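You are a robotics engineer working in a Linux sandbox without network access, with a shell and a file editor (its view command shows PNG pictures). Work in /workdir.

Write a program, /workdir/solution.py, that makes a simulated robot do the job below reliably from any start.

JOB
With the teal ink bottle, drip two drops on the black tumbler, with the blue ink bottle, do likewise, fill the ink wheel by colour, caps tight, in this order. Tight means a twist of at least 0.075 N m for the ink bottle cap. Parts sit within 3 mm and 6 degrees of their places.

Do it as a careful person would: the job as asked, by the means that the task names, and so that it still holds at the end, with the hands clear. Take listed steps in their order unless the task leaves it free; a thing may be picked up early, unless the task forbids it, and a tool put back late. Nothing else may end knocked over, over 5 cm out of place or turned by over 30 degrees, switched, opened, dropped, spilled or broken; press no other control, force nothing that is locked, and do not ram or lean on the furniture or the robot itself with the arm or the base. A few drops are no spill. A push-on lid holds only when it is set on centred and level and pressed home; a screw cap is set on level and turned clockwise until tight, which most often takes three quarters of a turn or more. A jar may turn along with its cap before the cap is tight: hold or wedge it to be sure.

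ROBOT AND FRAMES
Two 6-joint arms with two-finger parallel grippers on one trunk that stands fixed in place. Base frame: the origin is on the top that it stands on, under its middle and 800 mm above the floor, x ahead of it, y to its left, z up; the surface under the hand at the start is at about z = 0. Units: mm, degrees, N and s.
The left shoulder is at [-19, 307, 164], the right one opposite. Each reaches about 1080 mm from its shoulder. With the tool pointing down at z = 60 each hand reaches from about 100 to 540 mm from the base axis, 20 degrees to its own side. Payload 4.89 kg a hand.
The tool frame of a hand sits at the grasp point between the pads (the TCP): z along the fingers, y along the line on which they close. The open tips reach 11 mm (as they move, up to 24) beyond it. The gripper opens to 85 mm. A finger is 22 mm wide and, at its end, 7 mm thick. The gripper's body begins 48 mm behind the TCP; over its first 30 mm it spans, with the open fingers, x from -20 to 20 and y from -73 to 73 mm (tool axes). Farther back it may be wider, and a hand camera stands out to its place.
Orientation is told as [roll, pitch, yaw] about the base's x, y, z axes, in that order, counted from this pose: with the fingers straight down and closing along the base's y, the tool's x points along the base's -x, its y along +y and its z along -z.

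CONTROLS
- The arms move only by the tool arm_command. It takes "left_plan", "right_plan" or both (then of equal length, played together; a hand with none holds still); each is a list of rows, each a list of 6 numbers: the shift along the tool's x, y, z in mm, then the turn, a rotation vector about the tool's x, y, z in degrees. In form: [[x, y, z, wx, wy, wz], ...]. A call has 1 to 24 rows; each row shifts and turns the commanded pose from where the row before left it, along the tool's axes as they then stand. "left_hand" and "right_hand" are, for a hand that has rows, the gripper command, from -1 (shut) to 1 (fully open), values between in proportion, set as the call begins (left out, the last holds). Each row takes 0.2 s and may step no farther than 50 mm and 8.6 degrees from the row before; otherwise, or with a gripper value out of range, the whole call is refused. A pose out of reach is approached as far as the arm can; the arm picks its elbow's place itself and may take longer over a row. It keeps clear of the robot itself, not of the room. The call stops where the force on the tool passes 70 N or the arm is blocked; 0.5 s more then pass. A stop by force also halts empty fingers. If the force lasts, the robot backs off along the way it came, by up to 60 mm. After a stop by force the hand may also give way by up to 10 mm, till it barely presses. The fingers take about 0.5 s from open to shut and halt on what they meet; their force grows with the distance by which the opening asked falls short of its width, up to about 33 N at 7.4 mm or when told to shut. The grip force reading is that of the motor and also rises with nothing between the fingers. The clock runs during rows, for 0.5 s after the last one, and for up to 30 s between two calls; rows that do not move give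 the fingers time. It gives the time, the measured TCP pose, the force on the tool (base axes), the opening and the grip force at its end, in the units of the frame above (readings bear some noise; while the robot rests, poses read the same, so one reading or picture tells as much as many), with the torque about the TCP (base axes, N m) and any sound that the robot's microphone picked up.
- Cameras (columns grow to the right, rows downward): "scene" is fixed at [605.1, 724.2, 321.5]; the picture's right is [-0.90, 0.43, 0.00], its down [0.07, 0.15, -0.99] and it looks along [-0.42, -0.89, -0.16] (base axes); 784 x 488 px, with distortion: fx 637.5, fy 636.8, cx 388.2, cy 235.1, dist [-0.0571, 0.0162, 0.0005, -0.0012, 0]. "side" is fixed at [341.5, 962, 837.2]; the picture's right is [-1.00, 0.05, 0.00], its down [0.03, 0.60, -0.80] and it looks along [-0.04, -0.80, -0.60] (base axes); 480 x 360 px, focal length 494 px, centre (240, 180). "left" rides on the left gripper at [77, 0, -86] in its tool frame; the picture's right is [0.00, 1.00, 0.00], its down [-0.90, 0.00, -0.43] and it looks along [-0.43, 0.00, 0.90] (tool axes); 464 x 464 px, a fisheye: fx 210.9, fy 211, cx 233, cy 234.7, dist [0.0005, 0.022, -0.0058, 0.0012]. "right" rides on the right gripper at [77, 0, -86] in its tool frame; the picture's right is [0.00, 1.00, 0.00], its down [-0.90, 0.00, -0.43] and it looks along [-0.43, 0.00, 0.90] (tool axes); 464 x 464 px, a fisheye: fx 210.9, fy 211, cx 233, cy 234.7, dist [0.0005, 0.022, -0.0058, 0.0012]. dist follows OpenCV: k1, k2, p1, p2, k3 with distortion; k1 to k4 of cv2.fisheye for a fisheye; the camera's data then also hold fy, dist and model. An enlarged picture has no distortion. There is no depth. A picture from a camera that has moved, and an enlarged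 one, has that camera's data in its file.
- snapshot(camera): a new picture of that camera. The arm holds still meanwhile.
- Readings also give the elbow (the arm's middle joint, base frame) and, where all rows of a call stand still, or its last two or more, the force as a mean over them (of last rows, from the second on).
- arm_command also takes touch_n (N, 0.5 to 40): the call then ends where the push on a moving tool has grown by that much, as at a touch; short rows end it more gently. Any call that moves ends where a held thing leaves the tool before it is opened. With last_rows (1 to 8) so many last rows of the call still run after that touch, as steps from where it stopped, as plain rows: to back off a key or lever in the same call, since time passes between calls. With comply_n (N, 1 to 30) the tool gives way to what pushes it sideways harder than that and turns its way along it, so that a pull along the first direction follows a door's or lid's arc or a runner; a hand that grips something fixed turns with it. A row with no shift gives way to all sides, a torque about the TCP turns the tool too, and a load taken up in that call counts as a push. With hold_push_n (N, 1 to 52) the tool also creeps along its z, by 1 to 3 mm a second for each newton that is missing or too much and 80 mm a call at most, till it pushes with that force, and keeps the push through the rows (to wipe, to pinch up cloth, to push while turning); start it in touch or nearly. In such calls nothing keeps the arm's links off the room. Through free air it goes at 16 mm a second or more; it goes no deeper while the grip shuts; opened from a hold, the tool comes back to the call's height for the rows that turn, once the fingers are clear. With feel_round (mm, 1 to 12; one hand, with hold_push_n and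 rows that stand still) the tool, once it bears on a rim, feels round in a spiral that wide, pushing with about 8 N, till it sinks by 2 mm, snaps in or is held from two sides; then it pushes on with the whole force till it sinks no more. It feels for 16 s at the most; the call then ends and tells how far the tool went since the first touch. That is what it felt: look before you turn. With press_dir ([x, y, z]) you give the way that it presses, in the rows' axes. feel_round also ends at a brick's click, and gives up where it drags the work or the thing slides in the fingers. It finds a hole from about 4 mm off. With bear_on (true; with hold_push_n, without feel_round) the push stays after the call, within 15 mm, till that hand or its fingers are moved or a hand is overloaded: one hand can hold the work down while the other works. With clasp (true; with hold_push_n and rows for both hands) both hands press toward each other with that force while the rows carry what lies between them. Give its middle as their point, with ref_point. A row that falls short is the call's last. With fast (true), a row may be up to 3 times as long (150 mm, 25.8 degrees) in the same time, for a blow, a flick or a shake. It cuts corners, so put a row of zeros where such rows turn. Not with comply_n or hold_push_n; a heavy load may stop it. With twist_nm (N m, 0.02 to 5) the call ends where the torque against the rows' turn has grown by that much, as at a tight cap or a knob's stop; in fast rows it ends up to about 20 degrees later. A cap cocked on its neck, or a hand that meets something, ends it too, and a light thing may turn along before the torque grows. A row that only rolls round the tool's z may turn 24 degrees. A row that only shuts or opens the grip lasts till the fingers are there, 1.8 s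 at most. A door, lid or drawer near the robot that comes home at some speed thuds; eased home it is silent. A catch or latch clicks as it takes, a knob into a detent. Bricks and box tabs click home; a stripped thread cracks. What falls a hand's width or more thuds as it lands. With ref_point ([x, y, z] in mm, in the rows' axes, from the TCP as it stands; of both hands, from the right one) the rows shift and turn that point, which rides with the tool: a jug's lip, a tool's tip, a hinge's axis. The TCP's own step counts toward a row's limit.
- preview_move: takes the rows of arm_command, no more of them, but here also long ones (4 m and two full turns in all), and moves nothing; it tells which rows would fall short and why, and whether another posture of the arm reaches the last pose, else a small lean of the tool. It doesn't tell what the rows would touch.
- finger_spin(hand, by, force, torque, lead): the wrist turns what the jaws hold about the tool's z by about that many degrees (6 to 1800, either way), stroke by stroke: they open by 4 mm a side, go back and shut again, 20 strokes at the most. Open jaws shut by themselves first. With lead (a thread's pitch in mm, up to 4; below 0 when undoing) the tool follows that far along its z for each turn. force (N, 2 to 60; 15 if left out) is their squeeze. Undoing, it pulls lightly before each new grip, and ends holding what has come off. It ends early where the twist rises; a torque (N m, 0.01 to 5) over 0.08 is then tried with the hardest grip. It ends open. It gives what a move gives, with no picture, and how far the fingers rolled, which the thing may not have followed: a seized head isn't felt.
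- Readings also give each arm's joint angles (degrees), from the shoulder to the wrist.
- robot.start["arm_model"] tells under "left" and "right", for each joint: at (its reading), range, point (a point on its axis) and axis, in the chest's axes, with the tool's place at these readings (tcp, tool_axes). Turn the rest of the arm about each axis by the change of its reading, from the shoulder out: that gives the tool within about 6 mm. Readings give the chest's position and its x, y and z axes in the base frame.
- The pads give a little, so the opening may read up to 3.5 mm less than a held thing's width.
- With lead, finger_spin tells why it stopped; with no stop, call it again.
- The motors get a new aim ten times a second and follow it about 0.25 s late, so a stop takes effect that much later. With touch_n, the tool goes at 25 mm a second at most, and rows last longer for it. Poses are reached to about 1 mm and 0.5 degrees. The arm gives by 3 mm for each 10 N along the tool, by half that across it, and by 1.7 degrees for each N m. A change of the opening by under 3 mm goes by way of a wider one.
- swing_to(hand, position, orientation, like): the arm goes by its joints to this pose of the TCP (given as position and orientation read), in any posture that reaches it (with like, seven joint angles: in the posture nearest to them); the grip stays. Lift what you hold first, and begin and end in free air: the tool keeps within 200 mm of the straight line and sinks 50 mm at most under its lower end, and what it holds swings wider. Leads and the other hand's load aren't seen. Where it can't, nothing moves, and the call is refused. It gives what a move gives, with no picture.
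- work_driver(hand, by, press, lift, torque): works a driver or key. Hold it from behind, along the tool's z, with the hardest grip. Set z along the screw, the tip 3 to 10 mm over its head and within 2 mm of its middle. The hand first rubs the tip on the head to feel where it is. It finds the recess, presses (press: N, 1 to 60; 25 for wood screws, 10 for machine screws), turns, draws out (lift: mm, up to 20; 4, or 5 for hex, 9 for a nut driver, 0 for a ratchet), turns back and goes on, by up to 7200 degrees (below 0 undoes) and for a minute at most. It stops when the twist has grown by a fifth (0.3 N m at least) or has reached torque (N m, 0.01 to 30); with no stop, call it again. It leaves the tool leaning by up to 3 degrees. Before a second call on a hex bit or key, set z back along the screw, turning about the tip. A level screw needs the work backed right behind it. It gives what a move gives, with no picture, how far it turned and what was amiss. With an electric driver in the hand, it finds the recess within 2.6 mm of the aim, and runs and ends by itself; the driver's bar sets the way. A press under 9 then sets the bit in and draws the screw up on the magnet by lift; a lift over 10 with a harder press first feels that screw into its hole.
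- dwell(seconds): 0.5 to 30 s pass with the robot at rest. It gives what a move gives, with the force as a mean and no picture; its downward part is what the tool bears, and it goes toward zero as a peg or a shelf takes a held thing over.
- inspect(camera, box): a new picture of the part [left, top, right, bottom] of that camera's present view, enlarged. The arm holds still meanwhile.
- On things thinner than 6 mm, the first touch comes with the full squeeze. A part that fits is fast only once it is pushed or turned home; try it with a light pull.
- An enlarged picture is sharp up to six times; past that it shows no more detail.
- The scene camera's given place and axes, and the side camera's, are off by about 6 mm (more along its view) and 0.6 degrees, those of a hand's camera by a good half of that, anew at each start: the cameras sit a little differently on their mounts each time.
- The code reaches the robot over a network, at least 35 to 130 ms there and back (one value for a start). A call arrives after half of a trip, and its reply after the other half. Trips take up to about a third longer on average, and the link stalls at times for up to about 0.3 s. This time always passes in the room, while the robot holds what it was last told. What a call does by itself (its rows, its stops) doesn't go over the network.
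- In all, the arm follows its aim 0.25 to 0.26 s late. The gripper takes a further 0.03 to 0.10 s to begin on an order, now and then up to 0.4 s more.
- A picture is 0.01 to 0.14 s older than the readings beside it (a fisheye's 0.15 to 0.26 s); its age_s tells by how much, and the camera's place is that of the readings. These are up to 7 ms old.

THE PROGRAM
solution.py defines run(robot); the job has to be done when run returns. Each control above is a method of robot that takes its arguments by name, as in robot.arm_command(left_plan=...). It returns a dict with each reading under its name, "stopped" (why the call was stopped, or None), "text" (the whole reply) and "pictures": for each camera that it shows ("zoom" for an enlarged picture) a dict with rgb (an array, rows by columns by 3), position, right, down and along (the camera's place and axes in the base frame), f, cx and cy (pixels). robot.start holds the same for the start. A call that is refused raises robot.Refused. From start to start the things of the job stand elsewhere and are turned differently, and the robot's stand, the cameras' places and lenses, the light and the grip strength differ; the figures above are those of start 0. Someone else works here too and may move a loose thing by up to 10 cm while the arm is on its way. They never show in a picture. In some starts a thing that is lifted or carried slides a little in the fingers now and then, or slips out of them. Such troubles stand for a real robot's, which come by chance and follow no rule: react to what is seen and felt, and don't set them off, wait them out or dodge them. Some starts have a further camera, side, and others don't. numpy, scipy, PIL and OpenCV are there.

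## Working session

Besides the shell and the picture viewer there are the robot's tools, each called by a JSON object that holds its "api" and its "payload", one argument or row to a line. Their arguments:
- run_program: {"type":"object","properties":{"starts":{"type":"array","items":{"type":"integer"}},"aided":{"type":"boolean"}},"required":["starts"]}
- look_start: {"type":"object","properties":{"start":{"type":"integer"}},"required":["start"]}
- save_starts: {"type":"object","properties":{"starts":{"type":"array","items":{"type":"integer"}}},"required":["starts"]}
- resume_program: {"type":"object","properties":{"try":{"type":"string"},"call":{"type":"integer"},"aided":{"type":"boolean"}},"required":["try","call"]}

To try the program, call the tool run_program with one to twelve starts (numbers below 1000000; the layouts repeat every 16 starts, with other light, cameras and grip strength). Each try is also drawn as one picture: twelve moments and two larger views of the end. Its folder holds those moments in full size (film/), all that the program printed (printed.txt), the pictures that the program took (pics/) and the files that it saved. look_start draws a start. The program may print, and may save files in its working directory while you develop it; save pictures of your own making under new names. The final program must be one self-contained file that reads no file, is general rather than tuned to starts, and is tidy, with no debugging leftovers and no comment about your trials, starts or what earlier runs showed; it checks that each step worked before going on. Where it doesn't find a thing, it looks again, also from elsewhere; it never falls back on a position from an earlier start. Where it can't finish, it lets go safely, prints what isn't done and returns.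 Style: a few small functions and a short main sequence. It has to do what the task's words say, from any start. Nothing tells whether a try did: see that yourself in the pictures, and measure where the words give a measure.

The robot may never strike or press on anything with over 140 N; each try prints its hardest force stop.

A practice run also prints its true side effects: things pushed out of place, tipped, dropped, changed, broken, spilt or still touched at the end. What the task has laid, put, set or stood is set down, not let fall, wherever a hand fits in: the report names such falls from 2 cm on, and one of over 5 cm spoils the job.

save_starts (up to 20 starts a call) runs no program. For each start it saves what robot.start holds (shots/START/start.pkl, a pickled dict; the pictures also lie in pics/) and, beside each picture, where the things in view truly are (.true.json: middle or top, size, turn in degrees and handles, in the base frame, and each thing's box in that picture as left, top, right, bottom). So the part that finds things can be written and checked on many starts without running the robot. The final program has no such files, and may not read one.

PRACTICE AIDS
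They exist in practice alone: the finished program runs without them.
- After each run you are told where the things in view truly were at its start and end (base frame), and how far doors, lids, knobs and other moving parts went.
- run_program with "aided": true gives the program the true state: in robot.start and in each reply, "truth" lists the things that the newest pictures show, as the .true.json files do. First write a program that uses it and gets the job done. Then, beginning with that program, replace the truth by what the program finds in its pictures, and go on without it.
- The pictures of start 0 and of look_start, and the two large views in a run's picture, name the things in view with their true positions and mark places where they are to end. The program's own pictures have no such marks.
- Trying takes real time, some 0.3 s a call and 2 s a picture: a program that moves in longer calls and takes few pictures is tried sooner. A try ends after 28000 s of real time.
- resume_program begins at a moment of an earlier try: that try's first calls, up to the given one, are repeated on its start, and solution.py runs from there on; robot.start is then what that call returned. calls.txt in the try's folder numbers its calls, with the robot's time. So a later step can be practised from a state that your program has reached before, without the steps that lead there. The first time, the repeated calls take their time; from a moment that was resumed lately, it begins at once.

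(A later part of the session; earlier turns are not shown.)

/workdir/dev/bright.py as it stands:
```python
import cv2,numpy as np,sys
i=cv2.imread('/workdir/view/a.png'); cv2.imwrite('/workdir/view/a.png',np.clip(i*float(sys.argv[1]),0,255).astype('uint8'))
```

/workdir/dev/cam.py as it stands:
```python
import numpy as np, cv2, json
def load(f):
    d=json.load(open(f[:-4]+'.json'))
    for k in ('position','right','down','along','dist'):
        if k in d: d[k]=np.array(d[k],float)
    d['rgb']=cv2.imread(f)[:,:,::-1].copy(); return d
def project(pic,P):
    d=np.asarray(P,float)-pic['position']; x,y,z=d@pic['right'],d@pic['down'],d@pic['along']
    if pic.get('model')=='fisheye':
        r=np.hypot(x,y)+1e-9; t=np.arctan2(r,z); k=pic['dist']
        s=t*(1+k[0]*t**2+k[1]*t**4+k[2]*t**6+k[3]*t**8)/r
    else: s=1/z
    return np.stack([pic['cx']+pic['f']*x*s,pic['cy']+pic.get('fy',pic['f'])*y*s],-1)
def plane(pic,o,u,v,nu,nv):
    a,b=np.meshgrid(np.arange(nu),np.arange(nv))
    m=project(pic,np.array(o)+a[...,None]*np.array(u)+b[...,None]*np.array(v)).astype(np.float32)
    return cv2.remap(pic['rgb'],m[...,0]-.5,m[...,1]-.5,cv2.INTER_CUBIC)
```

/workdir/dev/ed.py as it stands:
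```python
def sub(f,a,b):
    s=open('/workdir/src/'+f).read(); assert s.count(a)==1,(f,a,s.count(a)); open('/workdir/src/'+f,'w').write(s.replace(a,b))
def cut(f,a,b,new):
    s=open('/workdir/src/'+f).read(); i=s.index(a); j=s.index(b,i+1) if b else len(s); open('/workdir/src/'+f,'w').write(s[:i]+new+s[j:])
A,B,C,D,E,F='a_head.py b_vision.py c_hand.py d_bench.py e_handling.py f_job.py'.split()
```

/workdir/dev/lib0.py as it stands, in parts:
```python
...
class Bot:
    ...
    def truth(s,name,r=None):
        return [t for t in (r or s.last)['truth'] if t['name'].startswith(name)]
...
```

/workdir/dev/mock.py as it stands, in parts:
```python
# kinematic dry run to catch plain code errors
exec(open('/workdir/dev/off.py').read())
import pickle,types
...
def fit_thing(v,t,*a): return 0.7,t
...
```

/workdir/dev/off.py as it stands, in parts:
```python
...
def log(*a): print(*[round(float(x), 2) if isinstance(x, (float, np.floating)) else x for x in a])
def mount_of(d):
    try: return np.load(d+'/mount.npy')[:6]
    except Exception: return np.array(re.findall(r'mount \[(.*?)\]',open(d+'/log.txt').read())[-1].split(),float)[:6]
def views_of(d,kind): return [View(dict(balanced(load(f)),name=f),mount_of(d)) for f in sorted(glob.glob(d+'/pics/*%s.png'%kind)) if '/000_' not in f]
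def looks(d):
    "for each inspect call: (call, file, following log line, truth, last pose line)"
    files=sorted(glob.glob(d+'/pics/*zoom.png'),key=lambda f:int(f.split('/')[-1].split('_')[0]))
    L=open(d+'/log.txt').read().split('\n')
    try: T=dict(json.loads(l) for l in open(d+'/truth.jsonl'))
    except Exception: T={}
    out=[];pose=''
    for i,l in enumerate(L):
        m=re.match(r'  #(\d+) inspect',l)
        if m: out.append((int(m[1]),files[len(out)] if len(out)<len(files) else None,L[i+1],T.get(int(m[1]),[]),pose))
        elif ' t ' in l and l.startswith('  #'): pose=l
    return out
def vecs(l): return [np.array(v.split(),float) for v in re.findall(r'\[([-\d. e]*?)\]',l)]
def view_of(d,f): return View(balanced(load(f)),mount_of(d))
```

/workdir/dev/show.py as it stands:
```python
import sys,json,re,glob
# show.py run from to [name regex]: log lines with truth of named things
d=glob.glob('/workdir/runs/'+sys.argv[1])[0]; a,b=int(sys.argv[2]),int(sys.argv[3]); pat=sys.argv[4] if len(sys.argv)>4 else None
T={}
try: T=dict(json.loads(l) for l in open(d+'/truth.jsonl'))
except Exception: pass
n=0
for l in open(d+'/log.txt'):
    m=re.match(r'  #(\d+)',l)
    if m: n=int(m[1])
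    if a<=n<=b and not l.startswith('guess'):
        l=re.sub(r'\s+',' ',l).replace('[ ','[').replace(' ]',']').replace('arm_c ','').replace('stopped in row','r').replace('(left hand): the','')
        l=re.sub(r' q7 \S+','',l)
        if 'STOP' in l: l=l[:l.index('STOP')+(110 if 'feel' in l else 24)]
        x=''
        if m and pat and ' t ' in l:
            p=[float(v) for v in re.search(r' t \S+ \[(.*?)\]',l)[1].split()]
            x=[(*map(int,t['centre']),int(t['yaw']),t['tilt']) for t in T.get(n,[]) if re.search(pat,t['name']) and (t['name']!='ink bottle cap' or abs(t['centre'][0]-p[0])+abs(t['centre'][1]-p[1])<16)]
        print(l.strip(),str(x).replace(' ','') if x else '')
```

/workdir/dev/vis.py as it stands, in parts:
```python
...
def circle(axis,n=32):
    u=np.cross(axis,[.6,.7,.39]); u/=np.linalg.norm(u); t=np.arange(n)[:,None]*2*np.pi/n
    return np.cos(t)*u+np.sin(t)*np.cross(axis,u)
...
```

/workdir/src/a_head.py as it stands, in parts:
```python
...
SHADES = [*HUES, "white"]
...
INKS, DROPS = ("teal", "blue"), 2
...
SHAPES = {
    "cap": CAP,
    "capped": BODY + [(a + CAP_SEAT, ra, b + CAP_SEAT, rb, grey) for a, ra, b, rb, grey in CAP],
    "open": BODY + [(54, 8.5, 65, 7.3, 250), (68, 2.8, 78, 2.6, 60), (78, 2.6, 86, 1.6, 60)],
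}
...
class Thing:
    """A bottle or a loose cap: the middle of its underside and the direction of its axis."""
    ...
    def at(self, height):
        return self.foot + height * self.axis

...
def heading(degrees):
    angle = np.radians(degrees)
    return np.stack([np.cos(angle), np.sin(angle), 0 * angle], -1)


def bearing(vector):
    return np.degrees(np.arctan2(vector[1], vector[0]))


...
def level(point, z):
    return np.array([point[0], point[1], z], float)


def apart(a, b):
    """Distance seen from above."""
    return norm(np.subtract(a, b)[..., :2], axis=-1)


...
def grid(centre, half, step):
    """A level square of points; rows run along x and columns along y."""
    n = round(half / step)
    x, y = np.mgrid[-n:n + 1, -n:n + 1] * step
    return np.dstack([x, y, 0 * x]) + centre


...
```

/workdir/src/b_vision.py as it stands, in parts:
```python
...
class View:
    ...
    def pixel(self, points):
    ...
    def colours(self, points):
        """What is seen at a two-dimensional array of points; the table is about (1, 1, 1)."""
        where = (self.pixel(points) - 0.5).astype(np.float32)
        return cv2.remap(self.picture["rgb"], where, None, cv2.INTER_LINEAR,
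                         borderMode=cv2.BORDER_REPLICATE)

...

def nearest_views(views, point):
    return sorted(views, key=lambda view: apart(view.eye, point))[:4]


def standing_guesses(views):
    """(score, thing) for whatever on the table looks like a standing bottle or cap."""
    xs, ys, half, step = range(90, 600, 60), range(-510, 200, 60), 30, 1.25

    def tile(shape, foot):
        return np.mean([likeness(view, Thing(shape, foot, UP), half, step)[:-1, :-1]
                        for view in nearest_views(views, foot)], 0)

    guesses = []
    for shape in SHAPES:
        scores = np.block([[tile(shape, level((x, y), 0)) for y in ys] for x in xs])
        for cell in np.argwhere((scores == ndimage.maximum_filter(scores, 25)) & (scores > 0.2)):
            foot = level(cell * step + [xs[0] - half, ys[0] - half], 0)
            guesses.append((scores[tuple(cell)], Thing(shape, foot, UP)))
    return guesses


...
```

```bash
cd /workdir && cat > dev/zoom.py <<'E'
exec(open('/workdir/dev/off.py').read())
ims=[]
for a in sys.argv[1:]:
    r,ns=a.split(':'); d=glob.glob('/workdir/runs/'+r)[0]; L={l[0]:l for l in looks(d)}
    for n in ns.split(','):
        im=cv2.resize(cv2.imread(L[int(n)][1]),(330,330),interpolation=cv2.INTER_AREA); cv2.putText(im,d[-2:]+' #'+n,(3,14),0,0.5,(0,0,255)); ims.append(im)
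k=min(4,len(ims))
while len(ims)%k: ims.append(ims[0]*0)
cv2.imwrite('/workdir/view/a.png',np.vstack([np.hstack(ims[i:i+k]) for i in range(0,len(ims),k)]))
E
python3 dev/zoom.py 031_start39:214 031_start49:257 031_start47:205 031_start45:281; python3 dev/show.py 031_start58 292 297 | cut -c1-150;  python3 dev/show.py 031_start58 314 318 | cut -c1-150;  python3 dev/show.py 031_start58 336 344 | cut -c1-150; echo; python3 dev/show.py 031_start47 198 205 blue | cut -c1-180; echo; python3 dev/show.py 031_start47 299 313 blue | cut -c1-250; echo; python3 dev/show.py 031_start43 283 292 'cap|blue' | cut -c1-290
```

```text
#292 plan=19 hand=35.0 t 470.1 [212.1 -387.1 133.5] [0.1 -20.1 -140.3] F [-0.5 -0.1 -0.1] M -0.03 w 35.5 g 0.1 
#293 inspect 
locate capped pink 0.61 [188.75 -410. 0.] [187.12 -412.84 0.] [0. 0. 1.] 
#294 plan=3 t 471.7 [188.2 -412.9 117.7] [0.2 -20. -140.3] F [0. -0.2 -0.2] M 0.01 w 35.5 g 0.1 
#295 plan=2 t 472.7 [186.5 -412.9 119.] [0.2 -20. -140.3] F [-0.4 0.8 -0.6] M -0.04 w 35.5 g 0.1 
#296 plan=10 touch_n=5 t 474.6 [185.6 -414.8 92.7] [0.2 -20. -140.3] F [-0.3 0.6 0.3] M 0.01 w 35.5 g 0.0 
TROUBLE something is in the way of the fingers 
#297 plan=1 hand=42.5 t 475.6 [185.7 -414.8 92.7] [0.2 -20. -140.3] F [1.2 0. 0.2] M 0.0 w 42.5 g 0.1 
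#314 plan=13 hand=35.0 t 528.9 [213.6 -392.1 136.9] [0. -19.9 -139.8] F [0. -0.5 -0.2] M 0.0 w 35.3 g 0.1 
#315 inspect 
locate capped pink 0.58 [188.75 -410. 0.] [186.41 -413.23 0.] [0. 0. 1.] 
#316 plan=3 t 530.5 [187.4 -411.4 117.8] [0. -19.9 -139.8] F [0.2 -0.3 -0.5] M -0.01 w 35.3 g 0.1 
#317 plan=2 t 531.4 [186.9 -412.6 117.4] [0. -19.9 -139.8] F [0. -0.2 0.] M 0.01 w 35.3 g 0.0 
#318 plan=9 touch_n=5 t 533.2 [187.1 -413.8 90.3] [0. -19.9 -139.8] F [-0.2 0.3 -0.3] M -0.01 w 35.3 g 0.1 
TROUBLE something is in the way of the fingers 
#336 plan=11 hand=35.0 t 581.0 [217. -396.5 137.2] [0.2 -20. -150.] F [0.3 0.2 -0.4] M 0.01 w 35.0 g 0.1 
#337 inspect 
locate capped pink 0.42 [188.75 -411.25 0.] [186.8 -412.82 0.] [0. 0. 1.] 
#338 plan=3 t 582.5 [185.6 -412.5 117.] [0.3 -20. -150.] F [0. -0.5 -0.4] M -0.02 w 35.0 g 0.1 
#339 plan=2 t 583.5 [185.7 -412.4 117.1] [0.3 -20. -150.] F [0.8 -0.2 -0.4] M 0.0 w 35.0 g 0.1 
#340 plan=9 touch_n=5 t 585.9 [185.2 -411.9 79.2] [0.3 -20. -150.] F [0.3 0.3 0.3] M 0.0 w 35.0 g 0.0 
#341 plan=1 hand=0.0 t 586.9 [185.3 -411.8 79.3] [0.2 -20. -150.] F [0.5 -0.4 0.] M 0.0 w 21.8 g 27.7 
#342 plan=6 t 588.6 [185.4 -411.4 188.9] [0.2 -20. -150.] F [0.6 -0.6 -0.4] M 0.01 w 21.8 g 28.0 
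#343 plan=13 t 592.0 [182.1 -13.6 99.1] [0.1 -19.9 -150.] F [0. 0.7 0.3] M 0.0 w 21.8 g 27.7 
#344 plan=2 t 593.0 [181. -14.2 102.1] [0. -20. -150.] F [0.3 -0.5 -0.1] M -0.02 w 21.8 g 27.6 

#198 plan=11 t 332.4 [220.5 -23. 103.4] [-0.2 -0.4 -20.] F [0.1 0.2 -0.8] M -0.04 w 14.7 g 24.0 [(221,-24,67,-103,1)]
#199 plan=2 t 333.4 [218.6 -26.4 102.4] [-0.2 -0.4 -20.] F [1.2 -0.1 -0.4] M -0.01 w 14.7 g 23.5 [(219,-27,66,-103,1)]
#200 plan=2 t 334.4 [218.7 -25.4 101.1] [-0.2 -0.4 -20.] F [-0.1 -0.4 -0.6] M 0.01 w 14.7 g 23.6 [(219,-26,65,-103,1)]
#201 plan=7 touch_n=3 t 336.2 [219.7 -25.9 79.9] [-0.2 -0.4 -20.] F [-0.2 -0.1 1.7] M -0.01 w 14.7 g 24.1 STOP r 6  force on the t [(220,-26,43,-103,0)]
#202 plan=1 hand=30.7 t 337.2 [219.7 -25.9 79.9] [-0.2 -0.4 -20.] F [-0.5 0.3 0.9] M 0.0 w 31.0 g 0.1 [(218,-31,45,-102,7)]
#203 plan=4 t 338.5 [218.5 -25. 135.1] [-0.2 -0.4 -20.] F [0.6 -0.3 0.3] M -0.02 w 30.3 g 0.1 [(218,-31,45,-102,7)]
#204 plan=2 hand=46.0 t 339.5 [219.7 -25. 135.] [0.1 0.2 -20.] F [-0.6 -0.3 -0.2] M 0.0 w 46.8 g 0.0 [(218,-31,45,-102,7)]
#205 inspect 
locate open blue 0.26 [219.32 -25.15 0.] [214.78 -33.53 0.] [0. 0. 1.] 
TROUBLE a thing is not where it was 

#299 plan=8 touch_n=5 t 492.9 [212.7 -23.1 78.3] [0. -0.1 -19.9] F [0.4 0.1 0.2] M 0.01 w 36.0 g 0.1 [(217,-24,44,-130,5)]
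#300 plan=1 hand=0.0 t 493.9 [212.7 -23.1 78.4] [0. -0.1 -19.9] F [0.4 0.4 -0.1] M 0.01 w 14.9 g 23.8 [(217,-24,44,-130,5)]
#301 plan=6 t 495.7 [212.2 -22.2 188.9] [0. 0. -19.9] F [-0.4 -0.4 0.2] M 0.03 w 14.9 g 24.2 [(217,-24,154,-130,5)]
#302 plan=9 t 498.1 [486.1 -227.2 201.2] [0. 0. -20.] F [0.4 0.1 -0.5] M 0.03 w 14.9 g 23.9 [(491,-229,167,-130,5)]
#303 inspect 
wheel 0.65 [415.84 -200. 20.] [1.07 1.14 1.14 1.14 0. 1.14 1.04 1.06 0.62] 
#304 plan=9 t 501.2 [445.3 -249.5 120.] [0.1 -0.1 9.6] F [0.6 -0.2 -0.1] M -0.03 w 14.9 g 23.9 [(450,-248,85,-100,5)]
#305 plan=2 t 502.2 [444.4 -249.4 120.1] [0.1 -0.1 9.6] F [0.6 -0.9 -0.1] M 0.03 w 14.9 g 24.2 [(449,-248,85,-100,5)]
#306 plan=9 touch_n=9 t 504.1 [444.9 -249.9 103.4] [0.1 -0.1 9.6] F [0.3 -0.1 1.] M 0.0 w 14.9 g 24.0 STOP r 6  force on the t [(449,-249,69,-100,5)]
seat blue 13.0 
#307 plan=2 hold_push_n=8 feel_round=3.5 t 521.1 [443.8 -249.4 102.3] [-0.2 -0.2 9.4] F [-1.5 0.8 8.1] M 0.0 w 14.4 g 23.9 {'the left tool went since the first touch': [-1.0, 0.2, -1.0]} [(449,-249,68,-93,6)]
TROUBLE the blue bottle does not go into its well 
#308 plan=6 t 522.8 [443. -250.2 216.7] [0.1 0. 10.7] F [-0.3 0.4 -0.7] M -0.01 w 14.4 g 23.5 [(448,-249,183,-92,6)]
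#309 plan=12 t 526.0 [179. -13.2 122.7] [0. 0.1 -19.8] F [0. -0.3 -0.3] M 0.0 w 14.4 g 23.7 [(183,-15,89,-123,6)]
#310 plan=2 t 527.0 [180. -15.9 123.6] [0. 0.1 -19.8] F [-0.9 -0.9 -0.5] M -0.01 w 14.4 g 23.6 [(184,-17,90,-123,6)]
#311 plan=2 t 528.0 [179.4 -15. 123.3] [0. 0.1 -19.8] F [0.9 0.5 -0.7] M 0.02 w 14.4 g 23.9 [(184,-17,89,-123,6)]
#312 plan=12 touch_n=3 t 530.9 [179.4 -16.4 78.1] [0. 0.1 -19.8] F [0.2 -0.2 1.1] M 0.02 w 14.4 g 23.7 STOP r 12  force on the [(184,-18,44,-123,5)]
#313 plan=1 hand=30.4 t 531.8 [179.4 -16.4 78.] [0. 0.1 -19.8] F [-0.4 -0.5 0.6] M 0.0 w 30.3 g 0.0 [(187,-19,43,-123,0)]

#283 plan=2 t 473.8 [446.3 -248.4 133.8] [-0.4 0. 90.1] F [0. 0.8 0.2] M 0.03 w 22.2 g 40.1 [(446,-250,55,-138,0),(446,-249,124,141,2)]
#284 plan=11 touch_n=3 t 476.0 [446.4 -248.9 105.1] [-0.4 0. 90.1] F [0. 0.6 1.4] M -0.01 w 22.2 g 39.9 STOP r 8  force on the t [(446,-250,55,-138,0),(446,-249,96,141,2)]
cap blue 10.3 
#285 plan=2 hold_push_n=8 feel_round=3.5 t 493.2 [447.3 -249.7 104.9] [-0.2 0. 91.1] F [-0.3 1.3 7.8] M 0.02 w 22.2 g 39.7 {'the left tool went since the first touch': [0.7, -1.3, 0.0]} [(446,-250,55,-136,1),(447,-250,95,142,1)]
TROUBLE the cap does not go on its neck 
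#286 plan=6 t 494.9 [446.9 -250.5 216.2] [-0.1 -0.1 89.] F [0.3 -0.9 -0.4] M 0.01 w 22.2 g 39.6 [(447,-249,55,-136,0),(447,-251,207,140,1)]
#287 plan=20 t 499.7 [180.1 -15.6 72.8] [-0.2 -0.2 -19.8] F [0.1 0.6 0.2] M 0.05 w 22.2 g 39.6 [(447,-249,55,-136,0),(180,-15,63,31,1)]
#288 plan=2 t 500.7 [181.5 -15. 71.6] [-0.1 -0.2 -19.7] F [0.6 -0.3 0.3] M 0.0 w 22.2 g 39.8 [(447,-249,55,-136,0),(181,-15,62,31,1)]
#289 plan=12 touch_n=3 t 503.5 [181.9 -14.9 26.7] [-0.1 -0.2 -19.7] F [0.8 -0.5 0.1] M 0.02 w 22.2 g 40.4 STOP r 11  force on the [(447,-249,55,-136,0),(181,-15,17,31,1)]
#290 plan=1 hand=38.2 t 504.4 [181.9 -14.9 26.7] [-0.1 -0.2 -19.7] F [1. -0.5 0.3] M -0.03 w 38.6 g 0.2 [(447,-249,55,-136,0),(181,-15,17,31,0)]
#291 plan=6 t 506.2 [182.4 -15. 134.3] [-0.1 -0.2 -19.7] F [-0.6 0.5 0.3] M -0.05 w 38.6 g 0.1 [(447,-249,55,-136,0),(181,-15,17,31,0)]
#292 plan=9 hand=85.0 t 508.6 [292.7 124.9 260.4] [-0.1 0.4 -0.2] F [1.2 0.2 0.1] M -0.02 w 85.2 g 0.1 [(447,-249,55,-136,0)]
```

View /workdir/view/a.png

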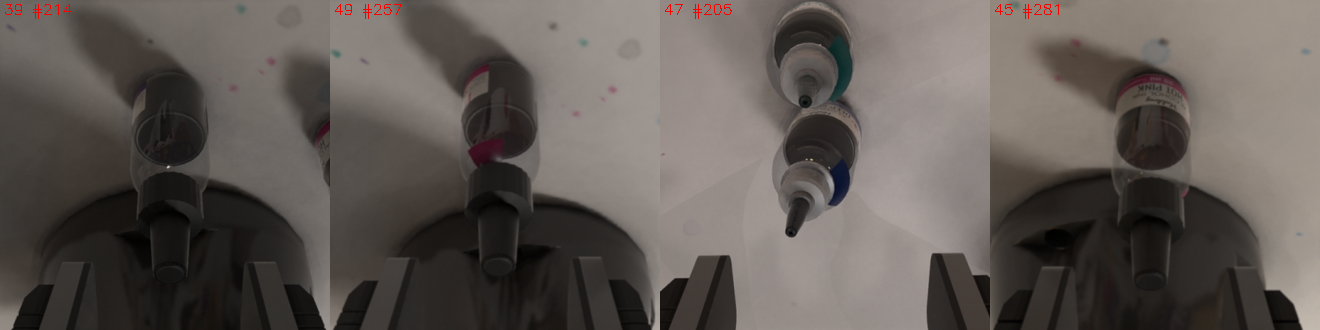

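```bash
cd /workdir && cat > dev/t26.py <<'E'
exec(open('/workdir/dev/off.py').read())
# per survey: missed or mis-shaped true things, false guesses; accuracy of the looks from above
errs=[]
for d in sorted(glob.glob('runs/'+sys.argv[1])):
    T=dict(json.loads(l) for l in open(d+'/truth.jsonl')); n=0; G=[]; snaps=[]; 
    for l in open(d+'/log.txt'):
        m=re.match(r'  #(\d+)( snapshot)?',l)
        if l.startswith('guess'):
            f,a=vecs(l); t=Thing(l.split()[2],f,a); G.append((float(l.split()[1]),t)); continue
        if G:
            tr={t['name']:t for k in snaps[-6:] for t in T[k] if t['name'].endswith('ink bottle') and t['centre'][2]<50}
            out=[]
            for name,t in tr.items():
                g=[(s,x.shape,x.stands,round(float(apart(x.at(x.length/2),t['centre'])))) for s,x in G if apart(x.at(x.length/2),t['centre'])<(15 if t['tilt']<30 else 45)]
                want=('open' if name.split()[0] in INKS else 'capped',t['tilt']<30)
                if not g or g[0][1:3]!=want or g[0][0]<0.04 or not want[1]: out.append((name.split()[0],t['centre'],t['tilt'],g))
            if out: print(d[-2:],n,out)
            G=[]
        if m:
            n=int(m[1])
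            if m[2]: snaps.append(n)
        if l.startswith('colour'):
            f,s,sh=vecs(l); t=[t for t in T[n] if t['name'].endswith('ink bottle') and apart(t['centre'],f)<(10 if f[2]==0 else 55) and (t['tilt']<30)==(f[2]==0)]
            sc=float(l.split(']')[1].split()[0])
            if t and f[2]==0: errs.append((apart(t[0]['centre'],s),sc))
            if t and sh[SHADES.index(t[0]['name'].split()[0])]<1: print(d[-2:],n,'colour',t[0]['name'],t[0]['tilt'],sh)
            if not t and sh.argmax()in(5,6): print(d[-2:],n,'false',f,sc,sh)
print(np.percentile(errs,[0,5,50,95,100],axis=0).T)
E
python3 dev/t26.py '031_*'; for a in "47 65 68" "58 97 100" "45 234 236"; do set -- $a; python3 dev/show.py 031_start$1 $2 $3 | cut -c1-130; done; python3 - <<'E'
import json,glob
for d in sorted(glob.glob('/workdir/runs/031_*'))[::3]+['/workdir/runs/031_start47']:
    P=[(n,t) for n,T in map(json.loads,open(d+'/truth.jsonl')) for t in T if 'parch' in t['name']]
    print(d[-2:],[[v for k,v in p[1].items() if 'corner' in k][0][:2] for p in (P[0],P[-1])])
E
```

```text
39 231 [('purple', [152.0, -339.0, 43.0], 0, [(0.11, 'open', True, 3)])]
44 26 [('red', [297.0, -142.0, 43.0], 0, [(0.17, 'open', True, 7)]), ('pink', [238.0, -409.0, 13.0], 91, [(0.19, 'capped', False, 3)])]
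44 289 [('red', [297.0, -142.0, 43.0], 0, [(0.22, 'open', True, 2)]), ('gold', [344.0, -370.0, 13.0], 91, [(0.11, 'capped', False, 4)])]
44 313 [('gold', [344.0, -370.0, 13.0], 91, [(0.12, 'capped', False, 2)])]
45 253 [('green', [429.0, -379.0, 14.0], 91, [(0.06, 'open', False, 18), (-0.1, 'open', True, 41)])]
45 299 [('green', [429.0, -379.0, 14.0], 91, [(0.05, 'capped', False, 6), (-0.08, 'open', True, 40)])]
45 329 [('green', [429.0, -379.0, 14.0], 91, [(0.06, 'open', False, 19), (-0.08, 'open', True, 39)])]
47 85 [('teal', [219.0, -43.0, 14.0], 91, [(0.08, 'open', False, 3)])]
59 39 colour purple ink bottle 0 [0.   0.   0.   0.   0.   0.   0.   0.75 0.   1.  ]
60 25 [('pink', [237.0, -409.0, 13.0], 91, [(0.2, 'capped', False, 2)])]
[[0.03 0.26 0.97 2.01 2.74]
 [0.27 0.31 0.4  0.63 0.67]]
#65 plan=2 t 112.3 [181.6 -16.3 114.] [-0.5 69.7 -20.2] F [-0.1 -0.7 -0.7] M 0.04 w 46.4 g 0.0 
#66 plan=18 touch_n=5 t 116.5 [180.5 -15.6 32.9] [-0.4 69.7 -20.2] F [0.4 -0.1 0.] M 0.01 w 46.4 g 0.1 
#67 plan=1 hand=26.0 t 117.5 [180.5 -15.5 32.9] [-0.4 69.7 -20.2] F [0.2 0.5 1.1] M 0.01 w 27.6 g 4.0 
#68 plan=8 t 119.5 [181.6 -16.6 169.] [-0.6 69.4 -20.2] F [0.5 0.4 0.3] M 0.0 w 25.8 g 0.2 STOP r 8  held thing lef 
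TROUBLE r 8  held thing left the tool; the commanded pose is now the measured one 
#97 plan=2 t 157.7 [227. -275.6 114.4] [0.1 0.2 -20.2] F [0.7 0.5 -0.5] M 0.01 w 35.2 g 0.1 
#98 plan=9 touch_n=5 t 160.0 [226.7 -276.1 79.] [0.1 0.1 -20.2] F [-0.8 -0.1 -0.3] M -0.03 w 35.2 g 0.0 
#99 plan=1 hand=0.0 t 161.0 [226.7 -276.1 79.1] [0.1 0.2 -20.2] F [0.3 0.4 -0.4] M 0.02 w 15.0 g 27.0 
#100 plan=6 t 163.0 [226.3 -277.8 190.4] [0.1 0.2 -20.2] F [-0.8 0.4 0.] M 0.02 w 0.1 g 20.4 STOP r 6  held thing lef 
TROUBLE r 6  held thing left the tool; the commanded pose is now the measured one 
#234 plan=10 touch_n=5 t 385.4 [422.1 -327.5 77.7] [0. 0. 20.1] F [0.9 0. 0.3] M 0.02 w 35.7 g 0.1 
#235 plan=1 hand=0.0 t 386.4 [422.8 -327.6 78.2] [0. 0. 20.1] F [0.9 -0.7 0.5] M 0.03 w 21.1 g 25.2 
#236 plan=6 t 388.4 [421.8 -326.6 189.4] [-0.2 -0.1 20.1] F [-0.8 0. 0.2] M 0.0 w 0.1 g 20.2 STOP r 6  held thing lef 
TROUBLE r 6  held thing left the tool; the commanded pose is now the measured one 
39 [[[529.0, -94.0, 5.0], [506.0, 290.0, 0.0]], [[529.0, -94.0, 5.0], [505.0, 290.0, 0.0]]]
45 [[[529.0, -94.0, 5.0], [506.0, 290.0, 0.0]], [[530.0, -91.0, 5.0], [508.0, 293.0, 0.0]]]
48 [[[529.0, -44.0, 5.0], [506.0, 340.0, 0.0]], [[529.0, -44.0, 5.0], [506.0, 340.0, 0.0]]]
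58 [[[529.0, -94.0, 5.0], [506.0, 290.0, 0.0]], [[530.0, -92.0, 5.0], [509.0, 292.0, 0.0]]]
47 [[[529.0, -94.0, 5.0], [506.0, 290.0, 0.0]], [[530.0, -92.0, 6.0], [494.0, 291.0, 0.0]]]
```

```bash
cd /workdir && cat > dev/t27.py <<'E'
exec(open('/workdir/dev/off.py').read())
rows=[]
for r,k,p in (('45',1,[429,-379,14]),('44',0,[297,-142,70]),('47',1,[219,-43,14])):
    d='/workdir/runs/031_start'+r; V=views_of(d,'left')[6*k:6*k+6]; p=np.array(p,float)
    Z=[l for l in looks(d) if l[2].startswith('colour') and apart(vecs(l[2])[0],p)<(65 if p[2]<20 else 12) and (vecs(l[2])[0][2]>0)==(p[2]<20)]
    z=view_of(d,Z[0][1]); nv=nearest_views(V,p)
    rows.append(np.hstack([np.uint8(np.clip(v.colours(grid(p,65,0.5))*220,0,255))[:,:,::-1] for v in nv+[z]]))
    if p[2]<20:
      for zz in Z:
        z=view_of(d,zz[1]); print(r,zz[2])
        for shape in SHAPES:
            lying=Thing(shape,p,heading(0)); lying.foot=level(lying.at(-lying.length/2),lying.radius)
            for st in (1.25,0.6):
                s,t=fit_thing([z],lying,30,st,range(0,360,6)); print('   ',shape,st,round(s,2),t.at(43),round(bearing(t.axis)),end='')
            print()
cv2.imwrite('view/a.png',np.vstack(rows))
E
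python3 dev/t27.py
```

```text
45 colour [ 424.12 -318.81   14.2 ] 0.32 [ 415.02 -318.26   14.2 ] [0.   0.   0.   0.   1.   0.   0.02 0.   0.   0.14] green 0
    cap 1.25 0.61 [ 402.55 -367.87   10.6 ] -174    cap 0.6 0.45 [ 401.73 -365.3    10.6 ] 180
    capped 1.25 0.6 [ 426.89 -381.96   14.2 ] -78    capped 0.6 0.42 [ 426.66 -381.82   14.2 ] -78
    open 1.25 0.53 [ 423.91 -368.66   14.2 ] 108    open 0.6 0.39 [ 431.43 -368.61   14.2 ] -84
45 colour [ 432.98 -338.08   14.2 ] 0.42 [ 422.87 -337.25   14.2 ] [0.   0.   0.   0.   1.   0.   0.   0.   0.   0.12] green 0
    cap 1.25 0.64 [ 402.9 -366.9   10.6] -174    cap 0.6 0.45 [ 402.48 -366.48   10.6 ] -174
    capped 1.25 0.63 [ 427.14 -381.3    14.2 ] -78    capped 0.6 0.44 [ 431.29 -379.91   14.2 ] -84
    open 1.25 0.55 [ 434.17 -377.29   14.2 ] -84    open 0.6 0.41 [ 433.91 -383.92   14.2 ] -84
45 colour [ 424.01 -317.96   14.2 ] 0.31 [ 415.17 -317.68   14.2 ] [0.   0.   0.   0.   1.   0.   0.02 0.   0.   0.14] green 0
    cap 1.25 0.6 [ 403.19 -367.23   10.6 ] -174    cap 0.6 0.45 [ 402.02 -364.68   10.6 ] 180
    capped 1.25 0.6 [ 427.13 -381.45   14.2 ] -78    capped 0.6 0.42 [ 426.85 -381.25   14.2 ] -78
    open 1.25 0.52 [ 434.08 -377.65   14.2 ] -84    open 0.6 0.39 [ 431.67 -368.11   14.2 ] -84
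47 colour [181.37 -24.68  14.2 ] 0.48 [183.4 -17.1  14.2] [0.   0.   0.   0.   0.   1.   0.   0.   0.   0.53] teal 0
    cap 1.25 0.63 [256.1  -75.56  10.6 ] -42    cap 0.6 0.4 [176.55 -12.58  10.6 ] 150
    capped 1.25 0.56 [215.11 -39.15  14.2 ] -42    capped 0.6 0.33 [213.25 -42.44  14.2 ] -36
    open 1.25 0.62 [219.42 -43.19  14.2 ] -36    open 0.6 0.5 [218.43 -42.49  14.2 ] -36
```

View /workdir/view/a.png

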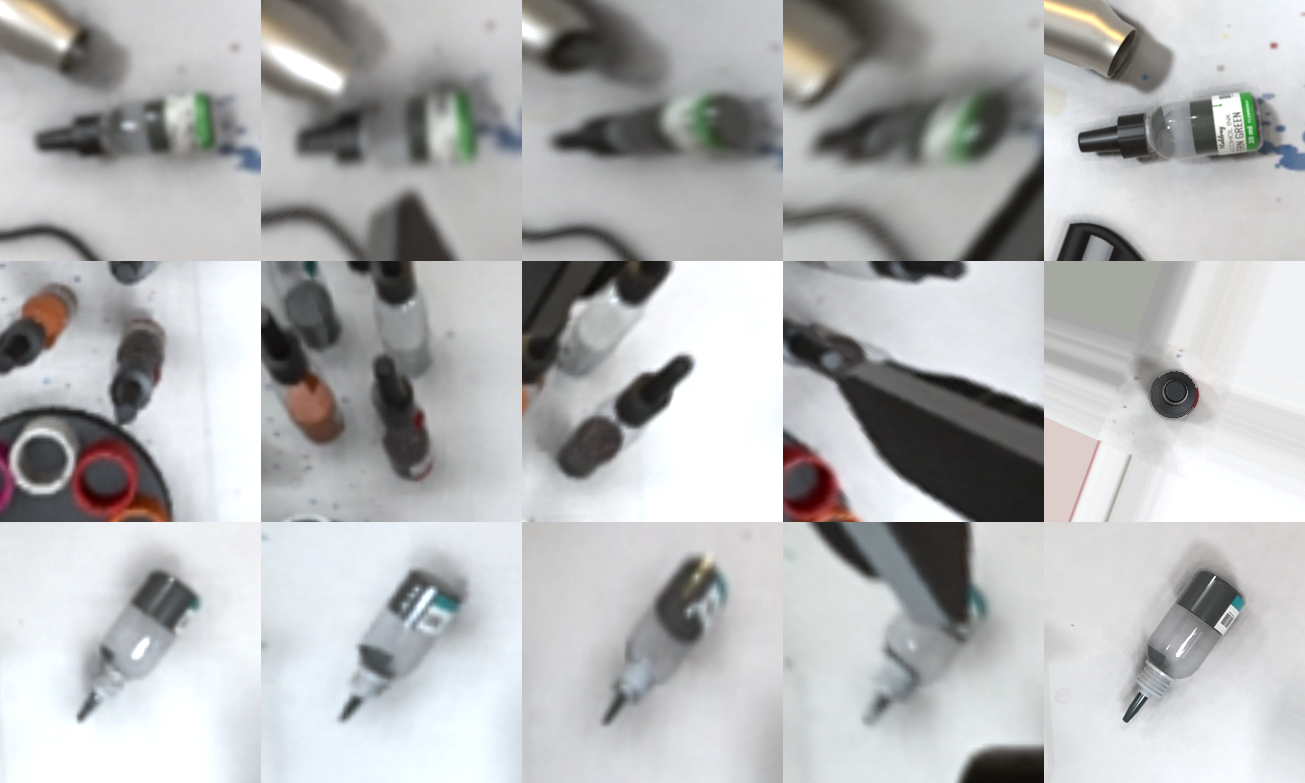

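```bash
cd /workdir && python3 - <<'E'
exec(open('dev/ed.py').read())
cut(B,'def nearest_views','def standing_guesses','''def fit_closely(view, thing):
    """The score and the exact pose of a thing in an enlarged picture."""
    if thing.stands:
        return fit_thing([view], thing, 14, 0.4)
    _, rough = fit_thing([view], thing, 25, 1.25, range(0, 360, 6))
    return fit_thing([view], rough, 5, 0.4, range(-8, 9, 2))


def nearest_views(views, point):
    """The views from nearby, but for those with the point in a lower corner, behind a finger."""
    nearest = sorted(views, key=lambda view: apart(view.eye, point))[:4]
    rays = [(level(point, 40) - view.eye) @ view.axes for view in nearest]
    clear = [view for view, (x, y, z) in zip(nearest, rays) if abs(x) < 0.3 * z or y < 0.14 * z]
    return clear if len(clear) > 1 else nearest


''')
E
cat > dev/t28.py <<'E'
exec(open('/workdir/dev/off.py').read())
d='/workdir/runs/031_start44'; V=views_of(d,'left')[:6]
for x in range(90,600,60): print(x,[len(nearest_views(V,np.array([x,y,0.]))) for y in range(-510,200,60)])
ims=[]
for v in V:
    im=np.uint8(np.clip(v.picture['rgb']*200,0,255))[:,:,::-1].copy()
    for x in range(90,600,60):
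        for y in range(-510,200,60):
            p=np.array([x,y,40.]); a,b,c=(p-v.eye)@v.axes
            cv2.circle(im,tuple(map(int,v.pixel(p))),2,(0,255,0) if abs(a)<.3*c or b<.14*c else (0,0,255),-1)
    ims.append(im)
cv2.imwrite('view/a.png',np.vstack([np.hstack(ims[:3]),np.hstack(ims[3:])]))
E
python3 dev/t28.py
```

```text
90 [2, 2, 3, 3, 3, 4, 4, 4, 4, 3, 3, 3]
150 [2, 2, 3, 3, 3, 3, 4, 4, 3, 3, 3, 3]
210 [2, 2, 3, 3, 3, 3, 4, 4, 3, 3, 3, 3]
270 [4, 4, 4, 4, 4, 4, 4, 4, 4, 4, 4, 4]
330 [4, 4, 4, 4, 4, 4, 3, 4, 4, 4, 4, 4]
390 [3, 3, 3, 3, 3, 4, 4, 4, 4, 3, 3, 3]
450 [3, 3, 2, 3, 3, 4, 4, 4, 3, 3, 3, 3]
510 [2, 2, 2, 2, 3, 4, 4, 4, 3, 4, 3, 3]
570 [2, 2, 2, 2, 4, 4, 4, 4, 3, 4, 4, 3]
```

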